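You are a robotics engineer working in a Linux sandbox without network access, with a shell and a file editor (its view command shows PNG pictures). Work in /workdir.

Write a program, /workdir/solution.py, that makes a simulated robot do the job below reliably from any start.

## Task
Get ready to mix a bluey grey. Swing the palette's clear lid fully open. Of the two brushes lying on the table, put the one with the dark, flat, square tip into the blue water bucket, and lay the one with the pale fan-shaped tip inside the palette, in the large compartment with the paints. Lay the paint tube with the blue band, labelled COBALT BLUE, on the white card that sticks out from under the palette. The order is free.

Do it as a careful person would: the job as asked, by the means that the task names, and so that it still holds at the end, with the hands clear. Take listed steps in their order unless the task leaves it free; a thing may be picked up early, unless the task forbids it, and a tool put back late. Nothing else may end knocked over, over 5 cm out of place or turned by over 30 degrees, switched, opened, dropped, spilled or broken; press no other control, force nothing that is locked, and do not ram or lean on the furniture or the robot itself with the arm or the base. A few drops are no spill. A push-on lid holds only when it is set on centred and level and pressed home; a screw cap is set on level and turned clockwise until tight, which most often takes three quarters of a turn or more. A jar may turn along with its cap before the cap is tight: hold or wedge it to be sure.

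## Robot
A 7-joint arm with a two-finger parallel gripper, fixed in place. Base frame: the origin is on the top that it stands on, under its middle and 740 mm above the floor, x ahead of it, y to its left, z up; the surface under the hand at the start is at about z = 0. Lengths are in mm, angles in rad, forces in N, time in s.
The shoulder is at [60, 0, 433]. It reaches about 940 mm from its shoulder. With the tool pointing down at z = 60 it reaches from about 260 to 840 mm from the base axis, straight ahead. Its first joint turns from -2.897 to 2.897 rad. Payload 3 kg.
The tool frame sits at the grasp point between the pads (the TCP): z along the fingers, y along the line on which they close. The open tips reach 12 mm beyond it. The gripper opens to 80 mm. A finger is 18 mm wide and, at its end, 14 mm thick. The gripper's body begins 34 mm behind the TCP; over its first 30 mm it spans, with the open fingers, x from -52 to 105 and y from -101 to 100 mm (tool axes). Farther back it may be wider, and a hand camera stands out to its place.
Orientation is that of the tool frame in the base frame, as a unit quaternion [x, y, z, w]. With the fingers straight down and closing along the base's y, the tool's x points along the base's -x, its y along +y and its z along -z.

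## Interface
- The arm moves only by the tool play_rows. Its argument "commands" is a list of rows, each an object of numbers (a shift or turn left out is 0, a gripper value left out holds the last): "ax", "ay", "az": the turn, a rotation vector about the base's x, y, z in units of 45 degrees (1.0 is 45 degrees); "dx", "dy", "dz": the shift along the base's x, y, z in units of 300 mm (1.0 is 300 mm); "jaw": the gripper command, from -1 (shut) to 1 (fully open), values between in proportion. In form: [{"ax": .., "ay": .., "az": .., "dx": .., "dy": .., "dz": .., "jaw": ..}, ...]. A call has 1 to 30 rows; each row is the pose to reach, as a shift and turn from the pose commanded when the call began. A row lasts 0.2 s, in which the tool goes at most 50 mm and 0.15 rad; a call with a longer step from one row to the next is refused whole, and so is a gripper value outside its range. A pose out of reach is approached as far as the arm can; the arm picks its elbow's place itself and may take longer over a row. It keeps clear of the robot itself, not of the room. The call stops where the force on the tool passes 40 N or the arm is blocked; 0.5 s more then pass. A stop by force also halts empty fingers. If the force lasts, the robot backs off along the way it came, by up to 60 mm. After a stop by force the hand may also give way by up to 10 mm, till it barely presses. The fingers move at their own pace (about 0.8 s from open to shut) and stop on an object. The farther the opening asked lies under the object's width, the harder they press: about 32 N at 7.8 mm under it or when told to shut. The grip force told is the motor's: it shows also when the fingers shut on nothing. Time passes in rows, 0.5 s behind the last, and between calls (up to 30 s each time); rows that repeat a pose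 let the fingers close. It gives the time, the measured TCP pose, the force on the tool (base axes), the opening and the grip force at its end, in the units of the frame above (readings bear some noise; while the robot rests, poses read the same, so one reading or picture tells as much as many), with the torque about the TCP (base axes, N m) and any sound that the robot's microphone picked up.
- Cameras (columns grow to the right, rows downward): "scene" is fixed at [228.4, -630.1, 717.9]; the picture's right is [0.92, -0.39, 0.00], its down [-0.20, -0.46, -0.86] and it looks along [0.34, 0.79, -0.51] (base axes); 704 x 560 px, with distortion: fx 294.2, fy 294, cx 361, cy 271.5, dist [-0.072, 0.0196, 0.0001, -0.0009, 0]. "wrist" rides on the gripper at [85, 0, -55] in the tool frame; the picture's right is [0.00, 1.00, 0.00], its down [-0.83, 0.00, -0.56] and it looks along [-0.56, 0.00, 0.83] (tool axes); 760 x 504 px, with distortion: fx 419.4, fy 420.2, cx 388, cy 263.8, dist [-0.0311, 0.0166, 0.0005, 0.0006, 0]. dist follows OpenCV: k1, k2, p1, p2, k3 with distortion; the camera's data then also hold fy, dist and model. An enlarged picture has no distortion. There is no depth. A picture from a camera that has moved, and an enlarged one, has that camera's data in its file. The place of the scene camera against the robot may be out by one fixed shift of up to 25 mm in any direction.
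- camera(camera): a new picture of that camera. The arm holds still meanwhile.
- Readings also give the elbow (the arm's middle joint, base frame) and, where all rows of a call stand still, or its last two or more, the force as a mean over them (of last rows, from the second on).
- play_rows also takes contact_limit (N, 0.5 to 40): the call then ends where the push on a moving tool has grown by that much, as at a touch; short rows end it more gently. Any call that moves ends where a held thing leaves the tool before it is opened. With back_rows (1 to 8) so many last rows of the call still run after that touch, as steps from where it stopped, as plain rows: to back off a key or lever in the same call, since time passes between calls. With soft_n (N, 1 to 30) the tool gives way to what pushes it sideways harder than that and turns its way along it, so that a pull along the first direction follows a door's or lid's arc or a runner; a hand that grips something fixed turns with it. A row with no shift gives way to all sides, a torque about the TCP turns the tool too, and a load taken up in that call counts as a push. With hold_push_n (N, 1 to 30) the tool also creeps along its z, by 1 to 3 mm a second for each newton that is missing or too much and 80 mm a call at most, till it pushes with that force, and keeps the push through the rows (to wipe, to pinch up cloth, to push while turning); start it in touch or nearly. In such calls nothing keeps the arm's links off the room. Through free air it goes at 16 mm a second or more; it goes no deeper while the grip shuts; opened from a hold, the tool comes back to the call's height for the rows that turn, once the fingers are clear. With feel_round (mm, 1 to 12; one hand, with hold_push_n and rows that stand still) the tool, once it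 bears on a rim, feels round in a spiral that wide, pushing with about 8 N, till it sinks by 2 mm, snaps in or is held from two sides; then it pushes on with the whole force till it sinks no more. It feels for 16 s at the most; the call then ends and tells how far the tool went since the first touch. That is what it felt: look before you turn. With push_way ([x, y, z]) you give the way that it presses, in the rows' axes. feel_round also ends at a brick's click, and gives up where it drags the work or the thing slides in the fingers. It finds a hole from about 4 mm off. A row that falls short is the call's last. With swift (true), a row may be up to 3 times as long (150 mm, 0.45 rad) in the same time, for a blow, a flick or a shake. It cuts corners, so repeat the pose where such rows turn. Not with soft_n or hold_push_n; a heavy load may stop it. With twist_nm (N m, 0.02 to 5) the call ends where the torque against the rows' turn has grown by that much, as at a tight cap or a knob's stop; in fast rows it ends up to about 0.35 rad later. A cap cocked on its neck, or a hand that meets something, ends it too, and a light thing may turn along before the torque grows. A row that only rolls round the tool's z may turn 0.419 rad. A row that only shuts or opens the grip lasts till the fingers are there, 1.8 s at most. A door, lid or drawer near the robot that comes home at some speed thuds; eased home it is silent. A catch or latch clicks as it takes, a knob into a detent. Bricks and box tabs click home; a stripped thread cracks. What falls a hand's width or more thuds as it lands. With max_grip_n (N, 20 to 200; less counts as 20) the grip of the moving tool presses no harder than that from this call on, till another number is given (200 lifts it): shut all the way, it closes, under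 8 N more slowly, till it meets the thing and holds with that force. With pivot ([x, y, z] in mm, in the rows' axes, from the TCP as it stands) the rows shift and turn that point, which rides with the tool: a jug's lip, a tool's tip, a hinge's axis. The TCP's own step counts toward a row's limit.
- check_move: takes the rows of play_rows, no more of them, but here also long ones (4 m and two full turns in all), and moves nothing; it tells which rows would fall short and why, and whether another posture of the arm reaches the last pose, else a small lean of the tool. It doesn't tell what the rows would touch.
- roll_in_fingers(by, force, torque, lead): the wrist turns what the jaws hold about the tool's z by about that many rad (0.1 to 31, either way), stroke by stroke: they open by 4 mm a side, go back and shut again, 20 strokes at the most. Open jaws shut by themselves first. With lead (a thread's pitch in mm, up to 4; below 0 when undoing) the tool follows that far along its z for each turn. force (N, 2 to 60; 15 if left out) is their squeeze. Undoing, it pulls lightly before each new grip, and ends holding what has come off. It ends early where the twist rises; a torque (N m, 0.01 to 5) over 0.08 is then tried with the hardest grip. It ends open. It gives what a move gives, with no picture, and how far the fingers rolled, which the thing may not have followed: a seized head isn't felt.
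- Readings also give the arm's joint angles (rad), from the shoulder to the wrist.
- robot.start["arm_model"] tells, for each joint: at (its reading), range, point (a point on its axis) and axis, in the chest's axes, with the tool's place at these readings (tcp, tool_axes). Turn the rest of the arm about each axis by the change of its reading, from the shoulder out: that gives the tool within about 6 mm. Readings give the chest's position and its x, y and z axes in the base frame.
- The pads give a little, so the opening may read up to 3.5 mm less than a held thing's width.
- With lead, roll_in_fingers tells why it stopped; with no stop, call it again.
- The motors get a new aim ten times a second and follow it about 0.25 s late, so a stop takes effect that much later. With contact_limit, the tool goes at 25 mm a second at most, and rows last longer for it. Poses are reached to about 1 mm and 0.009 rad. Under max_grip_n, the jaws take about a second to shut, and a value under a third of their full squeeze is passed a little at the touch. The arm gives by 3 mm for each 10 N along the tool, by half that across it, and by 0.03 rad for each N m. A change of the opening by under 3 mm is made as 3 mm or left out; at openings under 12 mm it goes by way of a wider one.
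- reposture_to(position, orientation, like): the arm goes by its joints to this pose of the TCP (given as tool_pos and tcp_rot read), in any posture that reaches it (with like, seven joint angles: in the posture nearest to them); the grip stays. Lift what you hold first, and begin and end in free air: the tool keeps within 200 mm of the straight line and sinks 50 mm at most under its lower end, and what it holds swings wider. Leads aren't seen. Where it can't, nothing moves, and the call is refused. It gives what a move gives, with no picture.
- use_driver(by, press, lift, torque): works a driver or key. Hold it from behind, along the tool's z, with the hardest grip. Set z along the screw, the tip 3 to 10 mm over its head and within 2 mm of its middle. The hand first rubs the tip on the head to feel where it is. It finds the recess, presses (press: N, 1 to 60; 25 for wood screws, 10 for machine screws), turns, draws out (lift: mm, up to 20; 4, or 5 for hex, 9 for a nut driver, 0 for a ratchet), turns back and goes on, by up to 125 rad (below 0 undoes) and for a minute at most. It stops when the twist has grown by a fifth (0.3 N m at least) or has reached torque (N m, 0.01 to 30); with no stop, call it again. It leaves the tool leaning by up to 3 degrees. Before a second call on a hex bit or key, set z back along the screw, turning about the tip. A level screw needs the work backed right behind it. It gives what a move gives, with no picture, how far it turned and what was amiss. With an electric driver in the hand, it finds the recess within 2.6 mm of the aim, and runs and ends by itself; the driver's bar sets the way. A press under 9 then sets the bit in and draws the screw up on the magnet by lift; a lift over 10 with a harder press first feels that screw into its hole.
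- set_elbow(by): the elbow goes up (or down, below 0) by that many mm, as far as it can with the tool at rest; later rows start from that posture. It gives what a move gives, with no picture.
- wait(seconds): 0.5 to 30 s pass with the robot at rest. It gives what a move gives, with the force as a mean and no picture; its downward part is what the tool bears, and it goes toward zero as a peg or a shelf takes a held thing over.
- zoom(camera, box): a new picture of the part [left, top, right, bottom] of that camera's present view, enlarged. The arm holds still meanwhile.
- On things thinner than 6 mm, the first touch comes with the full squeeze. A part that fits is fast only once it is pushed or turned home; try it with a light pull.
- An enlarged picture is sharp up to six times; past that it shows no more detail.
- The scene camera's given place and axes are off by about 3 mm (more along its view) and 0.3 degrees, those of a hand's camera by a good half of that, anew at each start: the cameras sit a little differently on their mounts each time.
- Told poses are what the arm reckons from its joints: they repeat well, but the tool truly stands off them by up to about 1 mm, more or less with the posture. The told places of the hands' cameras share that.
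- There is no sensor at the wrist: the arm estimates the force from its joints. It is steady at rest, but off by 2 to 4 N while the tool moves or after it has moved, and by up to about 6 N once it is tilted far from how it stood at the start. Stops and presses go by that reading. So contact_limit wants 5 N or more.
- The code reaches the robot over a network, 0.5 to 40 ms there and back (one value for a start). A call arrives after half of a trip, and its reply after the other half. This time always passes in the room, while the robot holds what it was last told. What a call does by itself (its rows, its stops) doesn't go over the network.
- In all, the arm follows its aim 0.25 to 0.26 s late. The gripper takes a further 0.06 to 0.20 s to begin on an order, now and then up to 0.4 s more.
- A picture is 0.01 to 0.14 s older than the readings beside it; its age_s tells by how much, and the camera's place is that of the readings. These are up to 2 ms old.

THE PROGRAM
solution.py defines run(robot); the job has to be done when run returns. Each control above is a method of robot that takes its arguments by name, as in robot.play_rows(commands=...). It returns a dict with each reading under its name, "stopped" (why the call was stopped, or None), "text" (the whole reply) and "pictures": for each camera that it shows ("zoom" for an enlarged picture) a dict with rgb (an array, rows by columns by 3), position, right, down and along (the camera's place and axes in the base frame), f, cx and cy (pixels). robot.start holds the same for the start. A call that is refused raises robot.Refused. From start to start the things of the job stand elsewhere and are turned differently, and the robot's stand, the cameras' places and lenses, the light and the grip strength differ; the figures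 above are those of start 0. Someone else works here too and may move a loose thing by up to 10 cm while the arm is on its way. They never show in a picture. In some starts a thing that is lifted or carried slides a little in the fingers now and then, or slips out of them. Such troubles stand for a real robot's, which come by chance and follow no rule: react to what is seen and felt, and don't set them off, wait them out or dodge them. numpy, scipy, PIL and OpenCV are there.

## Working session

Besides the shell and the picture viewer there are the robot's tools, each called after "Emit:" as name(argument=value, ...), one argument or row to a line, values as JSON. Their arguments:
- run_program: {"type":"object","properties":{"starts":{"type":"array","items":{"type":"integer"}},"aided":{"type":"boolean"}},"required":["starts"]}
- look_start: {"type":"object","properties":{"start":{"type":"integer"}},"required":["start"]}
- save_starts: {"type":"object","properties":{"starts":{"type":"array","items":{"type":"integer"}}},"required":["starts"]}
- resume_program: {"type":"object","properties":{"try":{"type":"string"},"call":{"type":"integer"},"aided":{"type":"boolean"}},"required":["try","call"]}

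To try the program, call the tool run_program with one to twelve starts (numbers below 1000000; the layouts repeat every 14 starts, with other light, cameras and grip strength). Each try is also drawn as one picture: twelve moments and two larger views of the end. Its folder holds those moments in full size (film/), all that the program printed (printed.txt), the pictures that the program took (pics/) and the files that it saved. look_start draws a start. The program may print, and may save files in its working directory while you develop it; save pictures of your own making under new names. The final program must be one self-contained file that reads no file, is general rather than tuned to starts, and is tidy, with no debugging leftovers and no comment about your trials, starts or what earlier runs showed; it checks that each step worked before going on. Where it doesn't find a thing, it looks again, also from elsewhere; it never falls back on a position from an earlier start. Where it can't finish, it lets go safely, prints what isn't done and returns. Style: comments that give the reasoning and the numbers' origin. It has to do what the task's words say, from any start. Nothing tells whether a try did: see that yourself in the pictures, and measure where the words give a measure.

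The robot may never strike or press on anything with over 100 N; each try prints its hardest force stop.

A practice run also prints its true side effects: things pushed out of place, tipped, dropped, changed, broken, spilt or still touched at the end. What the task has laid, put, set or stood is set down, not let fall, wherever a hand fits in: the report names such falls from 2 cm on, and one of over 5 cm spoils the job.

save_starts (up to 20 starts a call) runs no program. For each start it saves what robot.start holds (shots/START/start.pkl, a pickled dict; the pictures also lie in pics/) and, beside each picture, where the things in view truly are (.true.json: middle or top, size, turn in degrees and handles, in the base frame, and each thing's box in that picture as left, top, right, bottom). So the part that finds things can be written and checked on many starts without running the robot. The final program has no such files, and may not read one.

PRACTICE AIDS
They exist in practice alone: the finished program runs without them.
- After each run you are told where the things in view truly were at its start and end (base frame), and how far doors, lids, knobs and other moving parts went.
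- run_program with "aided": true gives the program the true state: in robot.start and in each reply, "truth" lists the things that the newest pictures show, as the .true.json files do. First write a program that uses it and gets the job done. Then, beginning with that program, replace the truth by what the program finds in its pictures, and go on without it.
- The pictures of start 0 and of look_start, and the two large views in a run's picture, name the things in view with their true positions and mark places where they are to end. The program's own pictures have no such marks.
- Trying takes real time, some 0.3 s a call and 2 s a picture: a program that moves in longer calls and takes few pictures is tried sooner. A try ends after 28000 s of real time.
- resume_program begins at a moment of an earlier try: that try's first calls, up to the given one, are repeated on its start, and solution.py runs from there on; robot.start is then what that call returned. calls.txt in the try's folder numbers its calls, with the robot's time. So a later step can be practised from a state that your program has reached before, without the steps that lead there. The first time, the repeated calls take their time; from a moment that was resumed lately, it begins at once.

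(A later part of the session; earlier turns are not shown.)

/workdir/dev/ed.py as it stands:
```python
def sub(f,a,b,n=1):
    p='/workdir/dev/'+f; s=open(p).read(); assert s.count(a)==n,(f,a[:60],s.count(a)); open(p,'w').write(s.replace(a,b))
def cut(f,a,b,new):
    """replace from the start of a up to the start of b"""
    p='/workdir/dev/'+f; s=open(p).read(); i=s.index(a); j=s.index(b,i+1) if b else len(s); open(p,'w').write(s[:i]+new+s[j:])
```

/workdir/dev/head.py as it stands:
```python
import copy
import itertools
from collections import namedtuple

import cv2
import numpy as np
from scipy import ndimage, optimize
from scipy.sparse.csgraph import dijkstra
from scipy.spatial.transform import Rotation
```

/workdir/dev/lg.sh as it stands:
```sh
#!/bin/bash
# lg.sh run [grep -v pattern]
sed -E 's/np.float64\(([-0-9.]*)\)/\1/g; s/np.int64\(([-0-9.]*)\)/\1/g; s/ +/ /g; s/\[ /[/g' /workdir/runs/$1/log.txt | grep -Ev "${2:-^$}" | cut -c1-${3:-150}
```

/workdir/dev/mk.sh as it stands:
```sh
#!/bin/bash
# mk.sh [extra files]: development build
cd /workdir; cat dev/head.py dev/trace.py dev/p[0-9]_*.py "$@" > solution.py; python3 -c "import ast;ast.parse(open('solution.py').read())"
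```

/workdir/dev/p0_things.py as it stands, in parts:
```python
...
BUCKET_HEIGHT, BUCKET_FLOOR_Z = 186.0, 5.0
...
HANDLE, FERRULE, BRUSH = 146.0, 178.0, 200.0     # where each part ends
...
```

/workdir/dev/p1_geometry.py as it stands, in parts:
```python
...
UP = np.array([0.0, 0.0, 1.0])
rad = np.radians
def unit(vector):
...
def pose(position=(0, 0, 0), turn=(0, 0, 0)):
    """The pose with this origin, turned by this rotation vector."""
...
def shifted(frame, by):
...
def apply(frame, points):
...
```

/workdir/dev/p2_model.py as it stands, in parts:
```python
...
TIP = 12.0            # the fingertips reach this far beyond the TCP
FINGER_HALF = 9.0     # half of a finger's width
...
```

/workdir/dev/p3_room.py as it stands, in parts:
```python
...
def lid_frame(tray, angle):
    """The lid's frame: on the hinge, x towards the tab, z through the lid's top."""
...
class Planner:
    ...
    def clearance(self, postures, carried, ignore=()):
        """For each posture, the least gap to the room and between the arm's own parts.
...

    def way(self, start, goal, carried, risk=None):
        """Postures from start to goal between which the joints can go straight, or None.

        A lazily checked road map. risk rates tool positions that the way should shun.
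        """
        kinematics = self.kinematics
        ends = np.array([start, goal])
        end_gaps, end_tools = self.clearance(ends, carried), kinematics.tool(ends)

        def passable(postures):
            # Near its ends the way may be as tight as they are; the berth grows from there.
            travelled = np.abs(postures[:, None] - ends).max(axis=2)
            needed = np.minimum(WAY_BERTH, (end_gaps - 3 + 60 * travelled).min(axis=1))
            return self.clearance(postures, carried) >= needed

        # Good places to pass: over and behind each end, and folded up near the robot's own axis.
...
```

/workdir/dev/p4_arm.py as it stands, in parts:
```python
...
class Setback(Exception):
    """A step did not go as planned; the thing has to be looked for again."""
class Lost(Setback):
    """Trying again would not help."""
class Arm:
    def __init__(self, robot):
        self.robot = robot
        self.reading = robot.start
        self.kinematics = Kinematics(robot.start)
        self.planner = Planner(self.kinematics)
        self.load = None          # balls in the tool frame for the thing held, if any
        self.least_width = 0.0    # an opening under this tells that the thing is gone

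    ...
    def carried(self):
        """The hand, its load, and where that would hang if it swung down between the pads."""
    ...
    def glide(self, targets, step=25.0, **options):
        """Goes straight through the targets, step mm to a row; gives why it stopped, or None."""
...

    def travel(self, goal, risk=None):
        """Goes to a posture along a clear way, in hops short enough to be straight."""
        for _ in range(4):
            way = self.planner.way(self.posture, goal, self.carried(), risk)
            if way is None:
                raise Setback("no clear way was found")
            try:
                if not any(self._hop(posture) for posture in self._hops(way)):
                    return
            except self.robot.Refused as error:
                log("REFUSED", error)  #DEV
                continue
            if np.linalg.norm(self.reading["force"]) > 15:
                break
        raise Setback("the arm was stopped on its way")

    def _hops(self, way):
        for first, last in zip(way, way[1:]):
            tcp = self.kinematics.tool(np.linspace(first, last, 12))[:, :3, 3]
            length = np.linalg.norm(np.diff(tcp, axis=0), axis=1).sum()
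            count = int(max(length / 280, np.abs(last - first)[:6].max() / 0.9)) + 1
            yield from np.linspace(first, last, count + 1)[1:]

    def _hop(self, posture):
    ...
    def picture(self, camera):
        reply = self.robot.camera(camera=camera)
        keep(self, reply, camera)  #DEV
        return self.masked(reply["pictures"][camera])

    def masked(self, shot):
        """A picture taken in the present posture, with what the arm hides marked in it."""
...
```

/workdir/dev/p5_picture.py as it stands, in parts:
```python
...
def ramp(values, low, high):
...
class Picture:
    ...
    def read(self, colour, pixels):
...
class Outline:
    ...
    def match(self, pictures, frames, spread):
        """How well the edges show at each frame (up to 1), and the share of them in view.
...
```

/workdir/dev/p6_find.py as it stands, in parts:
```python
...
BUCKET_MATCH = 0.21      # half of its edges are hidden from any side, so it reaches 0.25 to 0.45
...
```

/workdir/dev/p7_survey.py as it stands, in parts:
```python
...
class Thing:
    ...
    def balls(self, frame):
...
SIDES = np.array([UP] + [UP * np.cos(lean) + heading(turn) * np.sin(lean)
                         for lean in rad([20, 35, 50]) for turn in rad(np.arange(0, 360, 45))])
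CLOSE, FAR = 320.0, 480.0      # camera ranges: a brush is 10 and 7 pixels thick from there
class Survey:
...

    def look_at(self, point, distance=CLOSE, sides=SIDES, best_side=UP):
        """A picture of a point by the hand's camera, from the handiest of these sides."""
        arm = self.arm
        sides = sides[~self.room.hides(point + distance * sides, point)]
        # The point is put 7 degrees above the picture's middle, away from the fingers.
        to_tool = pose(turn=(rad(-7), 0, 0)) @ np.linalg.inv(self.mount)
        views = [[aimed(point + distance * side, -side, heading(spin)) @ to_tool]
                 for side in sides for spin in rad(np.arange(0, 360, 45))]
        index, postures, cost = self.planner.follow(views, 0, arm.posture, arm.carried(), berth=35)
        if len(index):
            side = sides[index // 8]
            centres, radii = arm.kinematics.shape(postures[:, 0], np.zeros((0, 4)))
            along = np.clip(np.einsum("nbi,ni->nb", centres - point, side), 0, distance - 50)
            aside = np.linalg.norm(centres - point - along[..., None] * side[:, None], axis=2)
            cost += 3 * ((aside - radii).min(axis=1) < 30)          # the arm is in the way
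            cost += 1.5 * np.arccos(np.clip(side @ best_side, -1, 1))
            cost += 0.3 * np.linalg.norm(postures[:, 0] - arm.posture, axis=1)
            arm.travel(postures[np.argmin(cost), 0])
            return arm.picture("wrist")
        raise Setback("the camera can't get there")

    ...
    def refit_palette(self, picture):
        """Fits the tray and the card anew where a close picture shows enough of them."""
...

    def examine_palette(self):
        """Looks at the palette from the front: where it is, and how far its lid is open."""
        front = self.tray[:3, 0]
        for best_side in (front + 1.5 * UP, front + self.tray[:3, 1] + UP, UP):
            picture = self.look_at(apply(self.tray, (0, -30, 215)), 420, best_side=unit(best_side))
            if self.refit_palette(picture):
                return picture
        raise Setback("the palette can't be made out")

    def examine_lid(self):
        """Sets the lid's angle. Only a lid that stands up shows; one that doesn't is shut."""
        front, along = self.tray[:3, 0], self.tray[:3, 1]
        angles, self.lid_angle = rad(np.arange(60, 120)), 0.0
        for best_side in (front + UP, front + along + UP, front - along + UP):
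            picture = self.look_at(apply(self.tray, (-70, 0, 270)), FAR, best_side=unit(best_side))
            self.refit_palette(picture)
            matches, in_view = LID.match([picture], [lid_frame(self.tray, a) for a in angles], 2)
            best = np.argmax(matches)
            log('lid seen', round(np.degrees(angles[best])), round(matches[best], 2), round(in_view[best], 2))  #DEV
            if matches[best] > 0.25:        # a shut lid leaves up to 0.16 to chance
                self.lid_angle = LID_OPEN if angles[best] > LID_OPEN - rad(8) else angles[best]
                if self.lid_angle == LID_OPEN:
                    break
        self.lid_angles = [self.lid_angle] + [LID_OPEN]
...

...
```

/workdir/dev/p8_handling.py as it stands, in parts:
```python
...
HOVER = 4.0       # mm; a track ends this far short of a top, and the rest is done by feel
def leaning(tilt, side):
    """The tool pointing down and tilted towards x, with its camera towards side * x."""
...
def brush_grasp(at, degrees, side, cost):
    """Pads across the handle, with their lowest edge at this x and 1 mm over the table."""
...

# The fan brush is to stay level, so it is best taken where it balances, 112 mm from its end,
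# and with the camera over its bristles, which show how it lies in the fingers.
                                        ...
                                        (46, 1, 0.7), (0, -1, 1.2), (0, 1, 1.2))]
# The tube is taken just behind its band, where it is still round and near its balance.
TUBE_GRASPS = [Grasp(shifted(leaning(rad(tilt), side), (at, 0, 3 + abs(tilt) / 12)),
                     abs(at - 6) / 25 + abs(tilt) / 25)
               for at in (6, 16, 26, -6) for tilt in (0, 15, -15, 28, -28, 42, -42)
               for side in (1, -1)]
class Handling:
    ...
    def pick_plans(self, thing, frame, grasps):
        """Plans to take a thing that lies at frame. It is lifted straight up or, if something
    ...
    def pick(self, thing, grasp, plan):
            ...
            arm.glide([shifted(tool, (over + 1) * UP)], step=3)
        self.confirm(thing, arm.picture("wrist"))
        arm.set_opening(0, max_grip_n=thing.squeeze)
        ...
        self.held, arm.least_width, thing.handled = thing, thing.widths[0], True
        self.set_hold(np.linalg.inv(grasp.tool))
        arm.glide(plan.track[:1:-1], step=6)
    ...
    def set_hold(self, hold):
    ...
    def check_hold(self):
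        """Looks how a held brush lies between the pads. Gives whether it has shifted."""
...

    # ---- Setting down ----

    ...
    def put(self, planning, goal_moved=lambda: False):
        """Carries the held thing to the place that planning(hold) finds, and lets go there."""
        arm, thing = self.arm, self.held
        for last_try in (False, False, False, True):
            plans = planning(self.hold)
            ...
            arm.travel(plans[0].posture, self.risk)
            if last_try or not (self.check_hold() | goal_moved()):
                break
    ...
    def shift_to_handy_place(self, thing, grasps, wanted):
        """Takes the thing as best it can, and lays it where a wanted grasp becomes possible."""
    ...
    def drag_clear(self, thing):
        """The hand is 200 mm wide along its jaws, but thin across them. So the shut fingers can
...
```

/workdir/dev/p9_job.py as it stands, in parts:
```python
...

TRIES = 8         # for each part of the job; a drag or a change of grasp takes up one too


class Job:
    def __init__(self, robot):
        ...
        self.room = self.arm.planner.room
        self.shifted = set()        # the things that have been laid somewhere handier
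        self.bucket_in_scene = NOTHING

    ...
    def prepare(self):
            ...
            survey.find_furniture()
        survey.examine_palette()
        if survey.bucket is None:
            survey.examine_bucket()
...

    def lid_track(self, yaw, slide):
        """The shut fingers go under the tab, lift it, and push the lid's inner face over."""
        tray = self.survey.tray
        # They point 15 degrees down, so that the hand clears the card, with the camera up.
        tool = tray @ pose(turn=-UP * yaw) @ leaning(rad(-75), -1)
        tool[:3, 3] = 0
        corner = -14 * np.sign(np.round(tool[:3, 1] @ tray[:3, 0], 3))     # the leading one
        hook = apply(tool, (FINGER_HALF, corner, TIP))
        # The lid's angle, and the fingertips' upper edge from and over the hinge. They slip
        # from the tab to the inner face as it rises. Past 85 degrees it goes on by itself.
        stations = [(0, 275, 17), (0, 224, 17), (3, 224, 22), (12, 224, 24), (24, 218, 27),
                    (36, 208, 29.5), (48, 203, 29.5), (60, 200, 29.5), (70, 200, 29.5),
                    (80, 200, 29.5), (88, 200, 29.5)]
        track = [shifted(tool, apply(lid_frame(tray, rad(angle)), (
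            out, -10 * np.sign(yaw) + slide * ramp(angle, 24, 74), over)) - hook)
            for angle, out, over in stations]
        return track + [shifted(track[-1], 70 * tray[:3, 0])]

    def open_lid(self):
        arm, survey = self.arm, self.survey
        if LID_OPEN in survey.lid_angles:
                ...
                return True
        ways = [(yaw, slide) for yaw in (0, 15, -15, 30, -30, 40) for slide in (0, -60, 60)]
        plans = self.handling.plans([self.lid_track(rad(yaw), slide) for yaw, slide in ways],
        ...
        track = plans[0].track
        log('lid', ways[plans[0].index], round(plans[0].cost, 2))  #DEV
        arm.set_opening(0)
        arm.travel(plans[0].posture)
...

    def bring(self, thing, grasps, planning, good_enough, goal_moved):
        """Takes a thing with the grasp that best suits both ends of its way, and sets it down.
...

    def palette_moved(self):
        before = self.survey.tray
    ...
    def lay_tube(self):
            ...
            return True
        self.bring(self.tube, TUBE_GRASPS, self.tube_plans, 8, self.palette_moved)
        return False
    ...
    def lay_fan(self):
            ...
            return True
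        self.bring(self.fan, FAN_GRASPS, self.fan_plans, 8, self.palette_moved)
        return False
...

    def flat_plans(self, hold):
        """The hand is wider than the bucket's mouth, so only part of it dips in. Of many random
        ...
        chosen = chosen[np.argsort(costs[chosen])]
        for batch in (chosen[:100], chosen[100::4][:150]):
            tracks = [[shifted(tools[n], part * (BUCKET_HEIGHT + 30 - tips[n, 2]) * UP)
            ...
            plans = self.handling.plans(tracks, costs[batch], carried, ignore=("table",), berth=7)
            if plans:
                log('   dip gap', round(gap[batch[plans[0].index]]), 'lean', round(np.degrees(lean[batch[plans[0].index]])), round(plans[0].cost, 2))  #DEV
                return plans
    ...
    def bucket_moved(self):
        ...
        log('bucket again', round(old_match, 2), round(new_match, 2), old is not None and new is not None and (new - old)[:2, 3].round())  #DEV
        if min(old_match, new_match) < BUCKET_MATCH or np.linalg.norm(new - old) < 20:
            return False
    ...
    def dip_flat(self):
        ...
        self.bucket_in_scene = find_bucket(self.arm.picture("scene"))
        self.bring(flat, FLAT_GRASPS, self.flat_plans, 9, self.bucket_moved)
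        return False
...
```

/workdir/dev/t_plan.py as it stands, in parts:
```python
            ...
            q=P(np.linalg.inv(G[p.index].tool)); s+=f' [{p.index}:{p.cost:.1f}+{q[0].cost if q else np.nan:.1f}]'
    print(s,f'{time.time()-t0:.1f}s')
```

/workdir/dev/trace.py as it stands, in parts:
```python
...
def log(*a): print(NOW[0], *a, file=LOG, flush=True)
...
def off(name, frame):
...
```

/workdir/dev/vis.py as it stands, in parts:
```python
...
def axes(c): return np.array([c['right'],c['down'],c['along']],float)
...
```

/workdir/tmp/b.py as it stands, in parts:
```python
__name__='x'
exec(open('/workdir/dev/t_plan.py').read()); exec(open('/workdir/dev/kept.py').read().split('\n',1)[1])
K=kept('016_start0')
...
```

View /workdir/tmp/m.png

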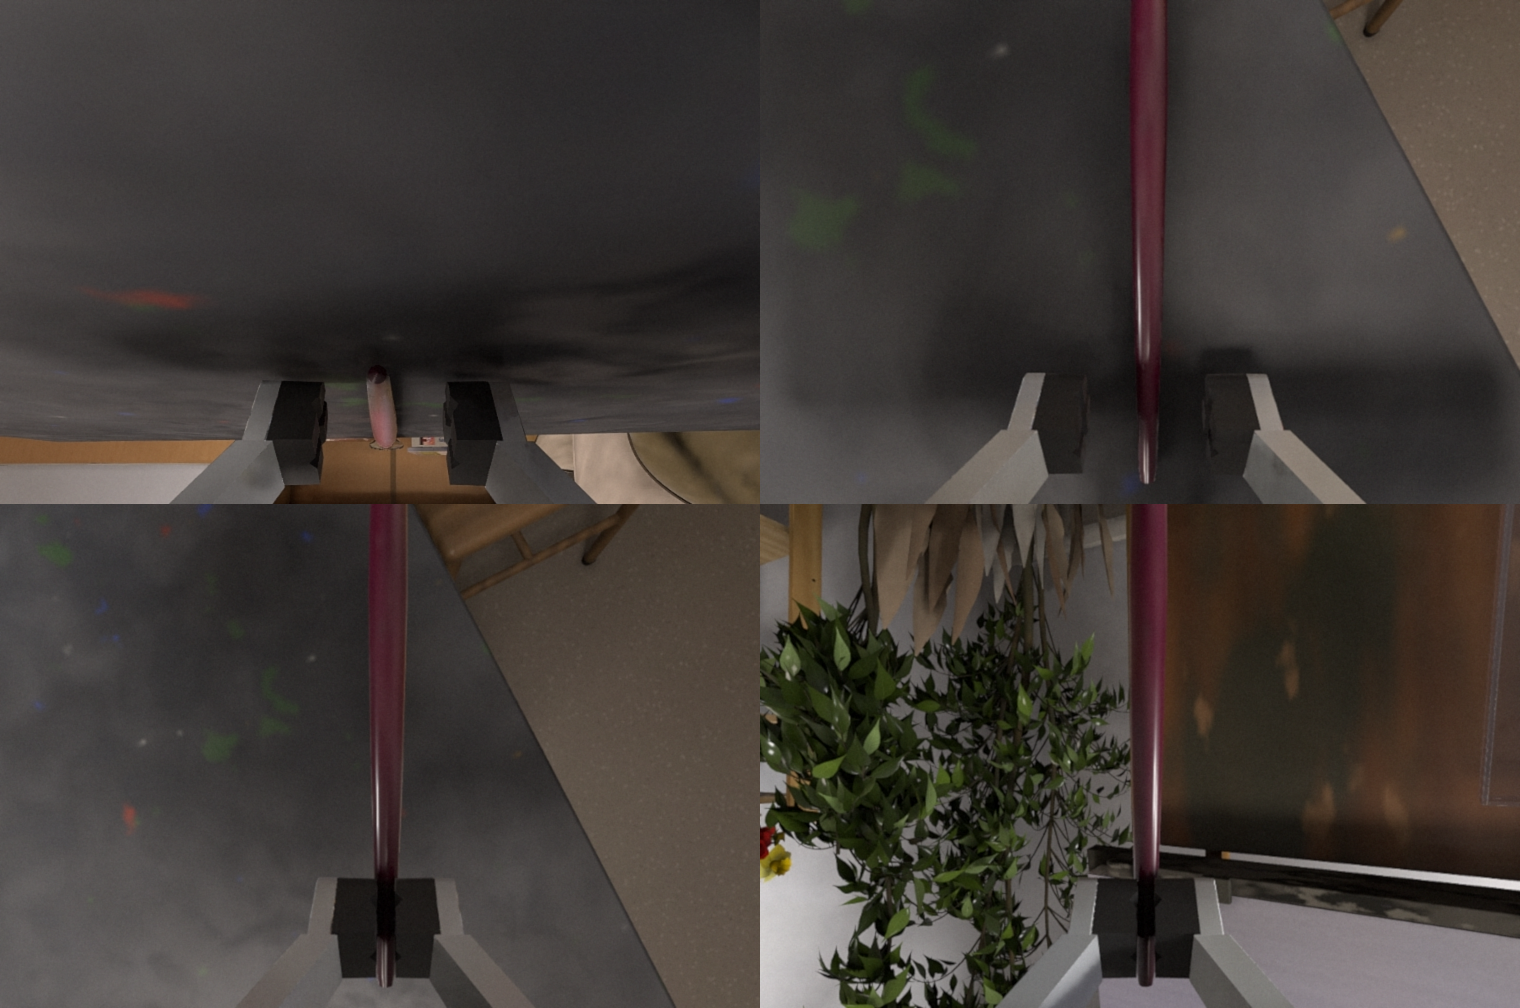

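```bash
cd /workdir/dev; cat > ../tmp/e.py <<'E'
exec(open('/workdir/dev/ed.py').read())
# lid
cut('p9_job.py','    def lid_track','    def open_lid','''    def lid_track(self, yaw, slide):
        """The shut fingers go under the tab, lift it, and push it over the top."""
        tray = self.survey.tray
        # They point 15 degrees down, so that the hand clears the card, with the camera up.
        tool = tray @ pose(turn=-UP * yaw) @ leaning(rad(-75), -1)
        tool[:3, 3] = 0
        corner = -14 * np.sign(np.round(tool[:3, 1] @ tray[:3, 0], 3))     # the leading one
        hook = apply(tool, (FINGER_HALF, corner, TIP))
        # The lid's angle, and the fingertips' upper edge from and over the hinge. That edge
        # only ever moves away from the hinge: the other way it would catch on the skirt, and
        # the tray slides at a push too light to be felt. Past 85 degrees the lid falls open.
        stations = [(0, 275, 17), (0, 225, 17), (3, 225, 23), (14, 227, 24), (26, 229, 25),
                    (38, 231, 26), (50, 232, 26), (62, 233, 26), (72, 234, 26), (82, 235, 26),
                    (92, 235, 26)]
        track = [shifted(tool, apply(lid_frame(tray, rad(angle)), (
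            out, -10 * np.sign(yaw) + slide * ramp(angle, 26, 74), over)) - hook)
            for angle, out, over in stations]
        return track + [shifted(track[-1], 70 * tray[:3, 0])]

''')
sub('p9_job.py','for slide in (0, -60, 60)]','for slide in (0, -40, 40)]')
sub('t_plan.py','for slide in (0, -60, 60)]','for slide in (0, -40, 40)]')
# hold check out, confirm anew
cut('p8_handling.py','        self.set_hold(np.linalg.inv(grasp.tool))','    # ---- Setting down','''        self.hold = np.linalg.inv(grasp.tool)
        arm.load = thing.balls(self.hold)
        arm.glide(plan.track[:1:-1], step=6)
        arm.glide(plan.track[1::-1], step=20)

    def confirm(self, thing):
        """Makes sure that the thing has not been moved while the hand came down."""
        picture, frame = self.arm.picture("wrist"), thing.frame
        if abs(unit(self.arm.tool[:3, 3] - picture.origin) @ frame[:3, 0]) > 0.92:
            return      # seen end-on it shows no outline; the opening will tell whether it is held
        slides = np.arange(-96, 97, 6)
        matches, in_view = np.array([
            thing.outline.match([picture], [frame @ pose((slide, aside, 0)) for slide in slides], 3)
            for aside in (-4, -2, 0, 2, 4)]).max(axis=0)
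        here = np.abs(slides) <= 6
        log('confirm', matches[here].max().round(2), in_view[here].max().round(2), matches.max().round(2), slides[np.argmax(matches)], off(thing.name, thing.frame))  #DEV
        if matches[here].max() < max(0.25 * in_view[here].max(), matches.max() - 0.2):
            raise Setback("it no longer lay between the fingers")

''')
sub('p8_handling.py','self.confirm(thing, arm.picture("wrist"))','self.confirm(thing)')
sub('p8_handling.py','if last_try or not (self.check_hold() | goal_moved()):','if last_try or not goal_moved():')
sub('p8_handling.py','for last_try in (False, False, False, True):','for last_try in (False, False, True):')
cut('p8_handling.py','# The fan brush is to stay level','# The tube is taken just behind','''# The fan brush is to stay level, so it is best taken where it balances, 112 mm from its end.
# A tool that leans has its camera best on the upper side, from where the brush can be seen.
FAN_GRASPS = [brush_grasp(at, tilt, side, abs(at - 112) / 50 + abs(tilt) / 25 + 0.4 * (side < 0)
                          + (tilt * side < 0))
              for at in (112, 90, 132, 60, 160, 25) for tilt in (0, 20, -20, 35, -35, 48, -48)
              for side in (1, -1)]
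# The flat brush is to hang into a bucket that is narrower than the hand, so it is best taken by
# its end and with the tool leaning along it.
FLAT_GRASPS = [brush_grasp(at, tilt, side, (at - 20) / 25 + cost) for at in (20, 40, 65)
               for tilt, side, cost in ((35, 1, 0), (46, 1, 0.3), (20, 1, 0.4), (28, -1, 0.6),
                                        (20, -1, 0.9), (0, 1, 1.2), (0, -1, 1.4))]
''')
# bucket entry
cut('p9_job.py','        for batch in (chosen[:100]','            if plans:\n                log','''        for batch, centring in itertools.product((chosen[:80], chosen[80::4][:120]), (1, 0.4)):
            tracks = [self.dip_track(tools[n], hold, centring) for n in batch]
            plans = self.handling.plans(tracks, costs[batch] + 1 - centring, carried,
                                        ignore=("table",), berth=6)
''')
sub('p9_job.py',"round(plans[0].cost, 2))  #DEV\n                return plans","centring, round(plans[0].cost, 2))  #DEV\n                return plans")
sub('p9_job.py','''    def flat_plans(self, hold):''','''    def dip_track(self, tool, hold, centring):
        """The way down into the bucket. A brush held by its end may have sagged between the pads,
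        so the mouth is entered in a place that takes in the tip at any sag of up to 40 degrees.
        From there on the bucket's wall guides it."""
        tip = apply(hold, (BRUSH, 0, 0))
        tips = apply(tool, [apply(pose(turn=(0, -np.sign(tip[0]) * sag, 0)), tip)
                            for sag in rad([0, 18, 40])])
        aside = centring * (self.survey.bucket[:3, 3] - tips[1]) * (1, 1, 0)
        high = BUCKET_HEIGHT + 30 - tips[:, 2].min()
        low = max(BUCKET_HEIGHT - 10 - tips[:, 2].max(), 30)
        return ([shifted(tool, aside + up * UP) for up in (high, (high + low) / 2)]
                + [shifted(tool, HOVER * UP + part * (aside + (low - HOVER) * UP))
                   for part in (1, 0.7, 0.4, 0.18, 0)])

    def flat_plans(self, hold):''')
# camera offset
sub('p4_arm.py','''        self.least_width = 0.0 ''','''        self.camera_shift = np.zeros(3)     # of the hand's camera from its told place
        self.least_width = 0.0 ''')
sub('p4_arm.py','''        return self.masked(reply["pictures"][camera])''','''        picture = self.masked(reply["pictures"][camera])
        if camera == "wrist":
            picture.origin += self.camera_shift @ picture.axes
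        return picture''')
sub('p7_survey.py','def look_at(self, point, distance=CLOSE, sides=SIDES, best_side=UP):\n        """A picture of a point by the hand\'s camera, from the handiest of these sides."""','def look_at(self, point, distance=CLOSE, sides=SIDES, best_side=UP, best_right=(0, 0, 0)):\n        """A picture of a point by the hand\'s camera, from the handiest of these sides."""')
sub('p7_survey.py','''            cost += 0.3 * np.linalg.norm(postures[:, 0] - arm.posture, axis=1)
''','''            cost -= 1.5 * (np.array(views)[index, 0] @ self.mount)[:, :3, 0] @ best_right
            cost += 0.3 * np.linalg.norm(postures[:, 0] - arm.posture, axis=1)
''')
cut('p7_survey.py','    def examine_palette(self):','    def examine_lid','''    def examine_palette(self, best_right=(0, 0, 0)):
        """Looks closely where the tray and the card are."""
        front = self.tray[:3, 0]
        for best_side in (front + 2.5 * UP, front + self.tray[:3, 1] + UP, UP):
            picture = self.look_at(apply(self.tray, (0, -30, 215)), 420, SIDES, unit(best_side),
                                   best_right)
            if self.refit_palette(picture):
                return picture
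        raise Setback("the palette can't be made out")

    def calibrate(self):
        """The camera sits a little askew on the hand, which shifts what it sees by up to 6 mm.
        That error turns with the camera, so two pictures taken the opposite way up reveal it."""
        places, effects, right = [], [], (0, 0, 0)
        for _ in range(2):
            picture = self.examine_palette(right)
            ray, right = picture.axes[2], -picture.axes[0]
            places.append(self.tray[:2, 3])
            effects.append((picture.axes[:2] - np.outer(picture.axes[:2, 2], ray / ray[2]))[:, :2])
        shift = np.linalg.lstsq((effects[0] - effects[1]).T, places[1] - places[0], rcond=0.3)[0]
        log('calibrate', shift.round(1), np.linalg.svd(effects[0] - effects[1])[1].round(2))  #DEV
        if np.linalg.norm(effects[0] - effects[1]) > 1 and np.linalg.norm(shift) < 10:
            self.arm.camera_shift[:2] += shift
            picture.origin += shift @ picture.axes[:2]
            self.refit_palette(picture)

''')
sub('p9_job.py','''        survey.examine_palette()
        if survey.bucket is None:''','''        survey.calibrate()
        if survey.bucket is None:''')
E
python3 ../tmp/e.py && ./mk.sh; cd ..; sed -i "s/    print(s,f/    print(s,open('tmp\/log.txt').read().split('\\\\n')[-2][-32:],f/" dev/t_plan.py; python3 dev/t_plan.py
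```

```text
0 lid (0, 0) | pain 10 [33:3.8+1.5] [23:3.8+1.6] | fan  27 [0:2.9+1.1] [28:3.2+1.0] | flat 21 [0:1.6+1.7] [1:1.9+1.5] 0    dip gap 8 lean 6 1 1.47 1.4s
1 lid (0, 0) | pain 33 [0:2.4+1.5] [1:2.5+1.6] | fan  20 [28:3.0+1.1] [56:3.3+1.1] | flat 17 [2:1.9+3.5] [9:2.7+5.9] 0    dip gap 31 lean 22 1 5.88 1.2s
2 lid (0, 0) | pain 33 [0:2.5+1.5] [1:2.5+1.6] | fan  65 [0:1.9+1.1] [1:2.2+1.0] | flat 21 [0:1.6+1.7] [1:1.9+1.7] 0    dip gap 8 lean 0 1 1.68 1.2s
3 lid (0, 0) | pain 38 [1:2.3+1.5] [0:2.5+1.5] | fan  54 [2:2.5+1.1] [0:2.7+1.1] | flat 7 [9:2.8+6.3] [5:3.1+6.7] 0    dip gap 32 lean 12 1 6.69 1.1s
4 lid (0, 0) | pain 33 [0:2.5+1.5] [1:2.5+1.6] | fan  72 [0:2.4+1.1] [2:2.8+1.1] | flat 0 0    dip gap 32 lean 12 1 6.69 0.6s
5 lid (0, 0) | pain 39 [1:2.3+1.5] [0:2.5+1.5] | fan  57 [0:2.7+1.1] [2:2.8+1.1] | flat 15 [2:1.9+4.0] [9:2.7+5.9] 0    dip gap 55 lean 14 1 5.9 1.3s
6 lid (0, 0) | pain 33 [0:2.5+1.5] [1:2.5+1.6] | fan  46 [6:2.9+1.1] [1:3.1+0.9] | flat 1 [19:5.0+10.5] 0    dip gap 93 lean 26 1 10.48 0.8s
7 lid (0, 0) | pain 10 [33:3.8+1.5] [23:3.8+1.6] | fan  44 [0:2.7+1.1] [2:3.0+1.1] | flat 21 [0:1.5+1.7] [2:2.0+3.1] 0    dip gap 13 lean 27 1 3.13 1.3s
8 lid (0, 0) | pain 33 [1:2.5+1.6] [0:2.5+1.5] | fan  47 [0:2.6+1.2] [28:2.9+1.2] | flat 21 [0:1.7+1.8] [2:2.1+3.3] 0    dip gap 21 lean 6 1 3.35 1.3s
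9 lid (0, 0) | pain 39 [1:2.2+1.5] [15:2.6+1.5] | fan  50 [0:2.3+1.0] [28:2.5+1.0] | flat 18 [2:2.0+4.0] [0:2.1+2.5] 0    dip gap 9 lean 3 1 2.48 1.2s
10 lid (0, 0) | pain 38 [1:1.9+1.5] [0:2.3+1.5] | fan  59 [29:3.1+1.2] [2:3.1+1.0] | flat 21 [0:1.7+6.2] [1:1.9+6.7] 0    dip gap 30 lean 15 1 6.68 1.0s
11 lid (0, -40) | pain 39 [1:1.5+1.5] [0:1.6+1.5] | fan  72 [0:1.9+2.0] [1:2.1+2.0] | flat 0 0    dip gap 30 lean 15 1 6.68 0.6s
12 lid (0, 0) | pain 33 [0:2.5+1.5] [1:2.5+1.6] | fan  70 [0:1.8+1.1] [28:2.2+1.1] | flat 0 0    dip gap 30 lean 15 1 6.68 0.6s
13 lid (0, 0) | pain 0 | fan  33 [0:3.2+1.2] [1:3.3+1.1] | flat 10 [2:2.7+3.8] [9:3.3+6.0] 0    dip gap 50 lean 9 1 6.03 1.1s
```

Emit:
run_program(
  starts=[3,4,5,6],
  aided=true,
)

```text
start 3: the program ran to its end; ended at 179 s after 116 calls; force stops 0; side effects: none; picture: runs/019_start3/film.png
truly, at the start (base frame, mm): palette lid middle [409.0, -471.0, 197.0], turned to 0.3 degrees (shut 0.0, open 109.0); flat brush middle [87.0, -666.0, 5.0], turned 175.0 degrees; water bucket middle [481.0, -766.0, 93.0], turned -175.0 degrees; fan stippler brush middle [-3.0, -326.0, 4.0], turned 66.0 degrees; palette top [412.0, -471.0, 158.0], turned -175.0 degrees; paint tube middle [300.0, -76.0, 8.0], turned -180.0 degrees; test board middle [405.0, -437.0, 151.0], turned -175.0 degrees
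truly, at the end (base frame, mm): palette lid middle [592.0, -456.0, 265.0], turned to 109.0 degrees (shut 0.0, open 109.0); flat brush middle [420.0, -731.0, 100.0], turned -63.0 degrees; water bucket middle [481.0, -766.0, 93.0], turned -175.0 degrees; fan stippler brush middle [420.0, -464.0, 162.0], turned -84.0 degrees; palette top [412.0, -471.0, 158.0], turned -175.0 degrees; paint tube middle [388.0, -273.0, 161.0], turned -87.0 degrees; test board middle [405.0, -437.0, 151.0], turned -175.0 degrees; rigger brush middle [412.0, -607.0, 174.0], turned 5.0 degrees; canvas middle [657.0, -604.0, 638.0], turned -175.0 degrees; easel frame middle [679.0, -594.0, 537.0], turned to 0.0 degrees (shut 0.0, open 7.0); detail brush middle [420.0, -616.0, 161.0], turned 5.0 degrees; round brush middle [422.0, -596.0, 161.0], turned 5.0 degrees; palette middle [412.0, -471.0, 169.0], turned -175.0 degrees
truly, parts that move: palette lid turns from 0 (shut) to 109 (open) degrees: 0.3 at the start, 0.3 to 109 on the way, 109 at the end; easel frame turns from 0 (shut) to 7 (open) degrees: 0 at the start, 0 to 0 on the way, 0 at the end; upper paint drawer slides from 0 (shut) to 155 (open) mm: 0 at the start, 0 to 0 on the way, 0 at the end; bucket handle turns from -36 (shut) to 100 (open) degrees: -36 at the start, -36 to -36 on the way, -36 at the end; lower paint drawer slides from 0 (shut) to 155 (open) mm: 0 at the start, 0 to 0 on the way, 0 at the end

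start 4: the program ran to its end; ended at 196 s after 128 calls; force stops 0; side effects: none; picture: runs/019_start4/film.png
truly, at the start (base frame, mm): palette lid middle [622.0, -43.0, 197.0], turned to 0.3 degrees (shut 0.0, open 109.0); flat brush middle [674.0, -498.0, 5.0], turned -179.0 degrees; water bucket middle [882.0, -201.0, 93.0], turned -130.0 degrees; fan stippler brush middle [212.0, -271.0, 4.0], turned 45.0 degrees; palette top [624.0, -41.0, 158.0], turned -130.0 degrees; paint tube middle [265.0, 159.0, 8.0], turned -135.0 degrees; test board middle [595.0, -22.0, 151.0], turned -130.0 degrees
truly, at the end (base frame, mm): palette lid middle [741.0, 96.0, 265.0], turned to 109.0 degrees (shut 0.0, open 109.0); water bucket middle [882.0, -201.0, 93.0], turned -130.0 degrees; fan stippler brush middle [625.0, -30.0, 162.0], turned -40.0 degrees; palette top [624.0, -41.0, 158.0], turned -130.0 degrees; paint tube middle [461.0, 78.0, 161.0], turned 139.0 degrees; test board middle [595.0, -22.0, 151.0], turned -130.0 degrees; canvas middle [892.0, 38.0, 638.0], turned -130.0 degrees; easel frame middle [900.0, 61.0, 537.0], turned to 0.0 degrees (shut 0.0, open 7.0); rigger brush middle [720.0, -138.0, 174.0], turned 50.0 degrees; detail brush middle [732.0, -138.0, 161.0], turned 50.0 degrees; round brush middle [719.0, -123.0, 161.0], turned 50.0 degrees
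truly, parts that move: palette lid turns from 0 (shut) to 109 (open) degrees: 0.3 at the start, 0.3 to 109 on the way, 109 at the end; easel frame turns from 0 (shut) to 7 (open) degrees: 0 at the start, 0 to 0 on the way, 0 at the end; upper paint drawer slides from 0 (shut) to 155 (open) mm: 0 at the start, 0 to 0 on the way, 0 at the end; lower paint drawer slides from 0 (shut) to 155 (open) mm: 0 at the start, 0 to 0 on the way, 0 at the end; bucket handle turns from -36 (shut) to 100 (open) degrees: -36 at the start, -36 to -36 on the way, -36 at the end

start 5: the program ran to its end; ended at 183 s after 113 calls; force stops 0; side effects: none; picture: runs/019_start5/film.png
truly, at the start (base frame, mm): palette lid middle [409.0, -471.0, 197.0], turned to 0.3 degrees (shut 0.0, open 109.0); flat brush middle [91.0, -551.0, 5.0], turned 148.0 degrees; water bucket middle [342.0, -774.0, 93.0], turned -88.0 degrees; fan stippler brush middle [94.0, -311.0, 4.0], turned 171.0 degrees; palette top [412.0, -471.0, 158.0], turned -175.0 degrees; paint tube middle [300.0, -76.0, 8.0], turned -180.0 degrees; test board middle [405.0, -437.0, 151.0], turned -175.0 degrees; strut wing nut middle [727.0, -366.0, 363.0], turned to 0.0 degrees (shut 0.0, open 180.0)
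truly, at the end (base frame, mm): palette lid middle [592.0, -456.0, 265.0], turned to 109.0 degrees (shut 0.0, open 109.0); water bucket middle [342.0, -774.0, 93.0], turned -88.0 degrees; fan stippler brush middle [417.0, -464.0, 162.0], turned -85.0 degrees; test board middle [405.0, -437.0, 151.0], turned -175.0 degrees; canvas middle [657.0, -604.0, 638.0], turned -175.0 degrees; easel frame middle [679.0, -594.0, 537.0], turned to 0.0 degrees (shut 0.0, open 7.0); rigger brush middle [412.0, -607.0, 174.0], turned 5.0 degrees; detail brush middle [420.0, -616.0, 161.0], turned 5.0 degrees; round brush middle [422.0, -596.0, 161.0], turned 5.0 degrees
truly, parts that move: palette lid turns from 0 (shut) to 109 (open) degrees: 0.3 at the start, 0.3 to 109 on the way, 109 at the end; strut wing nut turns from 0 (shut) to 180 (open) degrees: 0 at the start, 0 to 0 on the way, 0 at the end; easel frame turns from 0 (shut) to 7 (open) degrees: 0 at the start, 0 to 0 on the way, 0 at the end; upper paint drawer slides from 0 (shut) to 155 (open) mm: 0 at the start, 0 to 0 on the way, 0 at the end; lower paint drawer slides from 0 (shut) to 155 (open) mm: 0 at the start, 0 to 0 on the way, 0 at the end; bucket handle turns from -36 (shut) to 100 (open) degrees: -36 at the start, -36 to -36 on the way, -36 at the end

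start 6: the program ran to its end; ended at 212 s after 134 calls; force stops 0; side effects: none; picture: runs/019_start6/film.png
truly, at the start (base frame, mm): palette lid middle [622.0, -43.0, 197.0], turned to 0.3 degrees (shut 0.0, open 109.0); flat brush middle [633.0, -358.0, 5.0], turned -53.0 degrees; water bucket middle [882.0, -201.0, 93.0], turned -130.0 degrees; fan stippler brush middle [285.0, -152.0, 4.0], turned 168.0 degrees; palette top [624.0, -41.0, 158.0], turned -130.0 degrees; paint tube middle [265.0, 159.0, 8.0], turned -135.0 degrees; test board middle [595.0, -22.0, 151.0], turned -130.0 degrees; palette middle [624.0, -41.0, 169.0], turned -130.0 degrees; canvas middle [892.0, 38.0, 638.0], turned -130.0 degrees; easel frame middle [900.0, 61.0, 537.0], turned to 0.0 degrees (shut 0.0, open 7.0)
truly, at the end (base frame, mm): palette lid middle [741.0, 97.0, 265.0], turned to 109.0 degrees (shut 0.0, open 109.0); flat brush middle [815.0, -215.0, 100.0], turned 24.0 degrees; water bucket middle [882.0, -201.0, 93.0], turned -130.0 degrees; fan stippler brush middle [626.0, -33.0, 162.0], turned -40.0 degrees; palette top [624.0, -41.0, 158.0], turned -130.0 degrees; paint tube middle [464.0, 75.0, 161.0], turned 139.0 degrees; test board middle [595.0, -22.0, 151.0], turned -130.0 degrees; canvas middle [892.0, 38.0, 638.0], turned -130.0 degrees; easel frame middle [900.0, 61.0, 537.0], turned to 0.0 degrees (shut 0.0, open 7.0); rigger brush middle [720.0, -138.0, 174.0], turned 50.0 degrees; detail brush middle [732.0, -138.0, 161.0], turned 50.0 degrees; round brush middle [720.0, -123.0, 161.0], turned 50.0 degrees
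truly, parts that move: palette lid turns from 0 (shut) to 109 (open) degrees: 0.3 at the start, 0.3 to 109 on the way, 109 at the end; easel frame turns from 0 (shut) to 7 (open) degrees: 0 at the start, 0 to 0 on the way, 0 at the end; upper paint drawer slides from 0 (shut) to 155 (open) mm: 0 at the start, 0 to 0 on the way, 0 at the end; lower paint drawer slides from 0 (shut) to 155 (open) mm: 0 at the start, 0 to 0 on the way, 0 at the end; bucket handle turns from -36 (shut) to 100 (open) degrees: -36 at the start, -36 to -36 on the way, -36 at the end; water mister trigger turns from 0 (shut) to 20 (open) degrees: -0 at the start, -0 to -0 on the way, -0 at the end
```

```bash
cd /workdir; for i in 3 4 5 6; do echo == $i; dev/lg.sh 019_start$i ' card |rough|dip gap| tray .* yaw' 120 | head -40; done
```

```text
== 3
9.4 calibrate [0.6 4.2] [2.15 2. ]
9.4 lid (0, 0) 0.84
36.9 lid seen 109 0.63 1.0
42.7 found paint tube 0.77 err [0 1 -1] yaw 1 pitch -3/82
42.7 bring paint tube (1, 2.46, 1.49)
58.1 confirm 0.55 0.94 0.55 0 err [0 1 0] yaw 1 pitch 0/82
59.8 shut paint tube -0.3 26.4 15.5
74.9 lowered -0.9 err [-1 0 -1] yaw 1 pitch 0/83
84.3 found paint tube 0.56 err [0 0 5] yaw 2 pitch 6/82
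93.5 found fan brush 0.62 err [-2 -1 -1] yaw 0 pitch 0/0
93.5 bring fan brush (2, 2.3, 1.11)
103.4 confirm 0.49 0.67 0.49 0 err [-2 -1 0] yaw 0 pitch 0/0
104.7 shut fan brush -0.6 7.6 31.9
119.9 lowered 0.3 err [-1 1 0] yaw 0 pitch -0/1
127.5 found fan brush 0.62 err [-2 2 1] yaw -0 pitch 1/0
130.7 bucket 0.43 1.0 err [-2 -1 0] yaw 175 pitch 0/0
136.9 found flat brush 0.71 err [2 -1 2] yaw 0 pitch 0/0
136.9 bring flat brush (9, 2.6, 6.21)
148.7 confirm 0.45 0.46 0.45 6 err [2 -1 -1] yaw 0 pitch 0/0
149.9 shut flat brush -0.4 5.9 31.7
159.7 bucket again 0.32 0.27 [2. -2.]
167.9 lowered -0.1 err [1 -1 2] yaw -2 pitch -86/92
168.9 MOVE flat br [438 -746 153] -> [420 -731 100] -63.0 108
== 4
5.9 calibrate [1.2 -1.1] [2.01 1.87]
5.9 lid (0, 0) 0.8
32.5 lid seen 109 0.63 1.0
39.0 found paint tube 0.82 err [-2 2 -2] yaw 1 pitch -1/82
39.0 bring paint tube (0, 2.46, 1.51)
50.4 confirm 0.54 0.76 0.54 6 err [-2 2 0] yaw 1 pitch 0/82
51.8 shut paint tube 0.1 26.2 18.0
64.8 lowered -0.3 err [2 2 0] yaw 0 pitch -0/82
73.1 found paint tube 0.54 err [-4 3 4] yaw -5 pitch 5/82
80.5 found fan brush 0.74 err [-1 0 0] yaw -1 pitch 1/0
80.5 bring fan brush (0, 2.4, 1.03)
94.2 confirm 0.56 0.7 0.56 0 err [-1 0 0] yaw -1 pitch 0/0
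95.3 shut fan brush -0.4 7.8 24.1
99.0 REFUSED it found no way there; nothing moved
111.4 lowered 0.0 err [-2 2 0] yaw 1 pitch -0/1
119.9 found fan brush 0.69 err [-3 3 1] yaw -0 pitch 0/0
122.8 bucket 0.46 1.0 err [0 2 0] yaw 130 pitch 0/0
127.9 found flat brush 0.76 err [2 1 0] yaw 0 pitch 2/0
127.9 bring flat brush None
136.3 MOVE flat br [674 -498 5] -> [674 -474 5] -179.0 0
139.3 MOVE flat br [674 -474 5] -> [673 -428 5] -177.0 0
141.5 confirm 0.0 0.54 0.0 36 err [3 -69 -1] yaw -2 pitch 0/0
141.5 SETBACK dip_flat it no longer lay between the fingers
149.1 bucket 0.45 1.0 err [0 0 0] yaw 130 pitch 0/0
155.3 found flat brush 0.81 err [1 2 0] yaw 1 pitch 1/0
155.3 bring flat brush (19, 6.31, 10.21)
167.4 confirm 0.56 0.58 0.56 0 err [1 2 -1] yaw 1 pitch 0/0
169.7 shut flat brush -0.2 7.5 24.4
178.1 bucket again 0.3 0.17 [-11. -2.]
186.2 lowered -0.1 err [1 1 1] yaw 0 pitch -64/64
187.1 MOVE flat br [882 -137 186] -> [894 -181 75] -167.0 45
188.3 MOVE flat br [894 -181 75] -> [887 -194 61] -174.0 34
== 5
9.7 calibrate [-0.4 1.5] [2.15 2. ]
9.7 lid (0, 0) 0.84
36.7 lid seen 108 0.64 1.0
42.4 found paint tube 0.78 err [1 0 0] yaw 1 pitch -2/82
42.4 bring paint tube (1, 2.43, 1.49)
57.6 confirm 0.48 0.92 0.48 0 err [1 0 0] yaw 1 pitch 0/82
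59.6 shut paint tube 0.6 26.2 17.8
75.2 lowered -0.2 err [-4 -1 -1] yaw -1 pitch 0/82
83.9 found paint tube 0.57 err [0 -1 4] yaw 2 pitch 6/82
88.8 found fan brush 0.77 err [1 -3 0] yaw 1 pitch 1/0
88.8 bring fan brush (1, 2.74, 0.9)
100.4 confirm 0.5 0.61 0.5 6 err [1 -3 0] yaw 1 pitch 0/0
101.6 shut fan brush -0.2 7.5 37.2
114.9 lowered -0.5 err [0 1 2] yaw -0 pitch -0/11
122.6 found fan brush 0.72 err [-1 0 -2] yaw -0 pitch 1/0
125.4 bucket 0.5 1.0 err [0 -2 0] yaw 88 pitch 0/0
129.8 found flat brush 0.8 err [0 -3 -1] yaw 0 pitch -0/0
129.8 bring flat brush (4, 3.37, 2.44)
149.0 shut flat brush 0.2 4.5 36.8
161.7 bucket again 0.44 0.19 [-2. -2.]
172.6 lowered 0.6 err [0 0 4] yaw 1 pitch -80/81
173.5 MOVE flat br [359 -798 108] -> [348 -820 92] 77.0 61
174.7 MOVE flat br [348 -820 92] -> [349 -808 85] 75.0 53
178.6 MOVE flat br [349 -808 85] -> [346 -782 61] 68.0 34
== 6
6.4 calibrate [0.2 -0.3] [2.09 1.85]
6.4 lid (0, 0) 0.84
33.6 lid seen 110 0.63 1.0
40.1 found paint tube 0.86 err [-1 0 -3] yaw 1 pitch -3/82
40.1 bring paint tube (0, 2.42, 1.51)
50.3 confirm 0.53 0.76 0.53 6 err [-1 0 0] yaw 1 pitch 0/82
51.9 shut paint tube -0.4 25.9 17.6
65.3 lowered -0.6 err [2 1 -1] yaw 0 pitch -0/82
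73.3 found paint tube 0.58 err [-1 0 1] yaw -2 pitch 3/82
78.9 found fan brush 0.71 err [2 -1 -1] yaw 0 pitch 1/0
78.9 bring fan brush (6, 2.83, 0.97)
89.2 confirm 0.57 0.64 0.57 0 err [2 -1 0] yaw 0 pitch 0/0
90.4 shut fan brush -0.7 7.8 25.2
105.1 lowered -0.1 err [-2 1 0] yaw -0 pitch 0/1
114.1 found fan brush 0.75 err [-2 0 0] yaw -0 pitch 1/0
117.3 bucket 0.44 1.0 err [0 -2 0] yaw 130 pitch 0/0
123.2 found flat brush 0.79 err [-2 0 0] yaw 0 pitch 0/0
123.2 bring flat brush (19, 4.74, 10.34)
136.9 confirm 0.55 0.72 0.55 0 err [-2 0 -1] yaw 0 pitch 0/0
138.2 shut flat brush -0.4 9.1 25.4
147.9 lowered 0.9 err [0 1 0] yaw -0 pitch 0/0
157.7 bucket 0.38 1.0 err [2 -3 0] yaw 130 pitch 0/0
165.1 found flat brush 0.72 err [0 0 -1] yaw 0 pitch 1/0
165.1 bring flat brush (0, 1.52, 1.66)
178.1 confirm 0.45 0.49 0.47 -12 err [0 0 -1] yaw 0 pitch 0/0
179.3 shut flat brush -0.6 4.6 25.0
190.3 bucket again 0.36 0.21 [-3. -0.]
200.7 lowered -0.3 err [1 -1 -1] yaw 4 pitch -89/91
201.7 MOVE flat br [841 -204 114] -> [822 -211 102] 21.0 104
```

```bash
cd /workdir/dev; cat > ../tmp/e.py <<'E'
exec(open('/workdir/dev/ed.py').read())
sub('p3_room.py','def way(self, start, goal, carried, risk=None):','def way(self, start, goal, carried, risk=None, barred=()):')
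sub('p3_room.py','''        A lazily checked road map. risk rates tool positions that the way should shun.
''','''        A lazily checked road map. risk rates tool positions that the way should shun, and it
        keeps away from the barred postures.
''')
sub('p3_room.py','''            return self.clearance(postures, carried) >= needed
''','''            good = self.clearance(postures, carried) >= needed
            for posture in barred:
                good &= np.abs(postures - posture).max(axis=1) > np.minimum(0.2, travelled.min(1) / 2)
            return good
''')
cut('p4_arm.py','    def travel(self','    def _hops','''    def travel(self, goal, risk=None):
        """Goes to a posture along a clear way, in hops short enough to be straight."""
        barred = []
        for _ in range(5):
            way = self.planner.way(self.posture, goal, self.carried(), risk, barred)
            if way is None:
                raise Setback("no clear way was found")
            for posture in self._hops(way):
                try:
                    if self._hop(posture):
                        break
                except self.robot.Refused:      # it keeps a wider berth from itself
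                    log("REFUSED", self.posture.round(2), posture.round(2))  #DEV
                    break
            else:
                return
            if np.linalg.norm(self.reading["force"]) > 15:
                break
            barred.append((self.posture + posture) / 2)
        raise Setback("the arm was stopped on its way")

''')
cut('p9_job.py','    def bring(self','    def palette_moved','''    def bring(self, thing, grasps, planning, goal_moved):
        """Takes a thing with the grasp that best suits both ends of its way, and sets it down.

        planning(hold) gives the plans for setting it down. If a much better grasp could be had
        elsewhere, the thing is first laid there; if none can be had, it is dragged out.
        """
        handling = self.handling

        @functools.cache
        def setting_cost(index):
            plans = planning(np.linalg.inv(grasps[index].tool))
            return plans[0].cost if plans else np.inf

        best, least = None, np.inf
        for pick in handling.pick_plans(thing, thing.frame, grasps)[:8]:
            if pick.cost + 1 < least and pick.cost + setting_cost(pick.index) < least:
                best, least = pick, pick.cost + setting_cost(pick.index)
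        log('bring', thing.name, best and (best.index, round(best.cost, 2), round(least - best.cost, 2)))  #DEV
        if best is None or not thing.handled:
            limit = setting_cost(best.index) - REGRASP_GAIN if best else np.inf
            favourites = np.argsort([grasp.cost for grasp in grasps])[:4]
            wanted = [grasps[n] for n in favourites if limit > 0 and setting_cost(n) < limit]
            any_grasps = TUBE_GRASPS if thing is self.tube else FAN_GRASPS
            if wanted and handling.shift_to_handy_place(thing, any_grasps, wanted):
                return
            if best is None and not wanted:
                raise Lost("its place is out of reach")
            if best is None:
                return handling.drag_clear(thing)
        handling.pick(thing, grasps[best.index], best)
        handling.put(planning, goal_moved)

''')
sub('p9_job.py','''takes up one too
''','''takes up one too
REGRASP_GAIN = 2.5      # in the plans' costs: as much as letting go 30 mm deeper in the bucket
''')
sub('p9_job.py','''        self.shifted = set()        # the things that have been laid somewhere handier
''','')
sub('p9_job.py','self.tube_plans, 8, ','self.tube_plans, ')
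sub('p9_job.py','self.fan_plans, 8, ','self.fan_plans, ')
sub('p9_job.py','self.flat_plans, 9, ','self.flat_plans, ')
sub('p9_job.py','if min(old_match, new_match) < BUCKET_MATCH or np.linalg.norm(new - old) < 20:','if old_match < BUCKET_MATCH or (new_match > 0 and np.linalg.norm(new - old) < 20):')
sub('head.py','import itertools','import functools\nimport itertools')
E
python3 ../tmp/e.py && ./mk.sh; python3 --version
```

```text
Python 3.13.15
```

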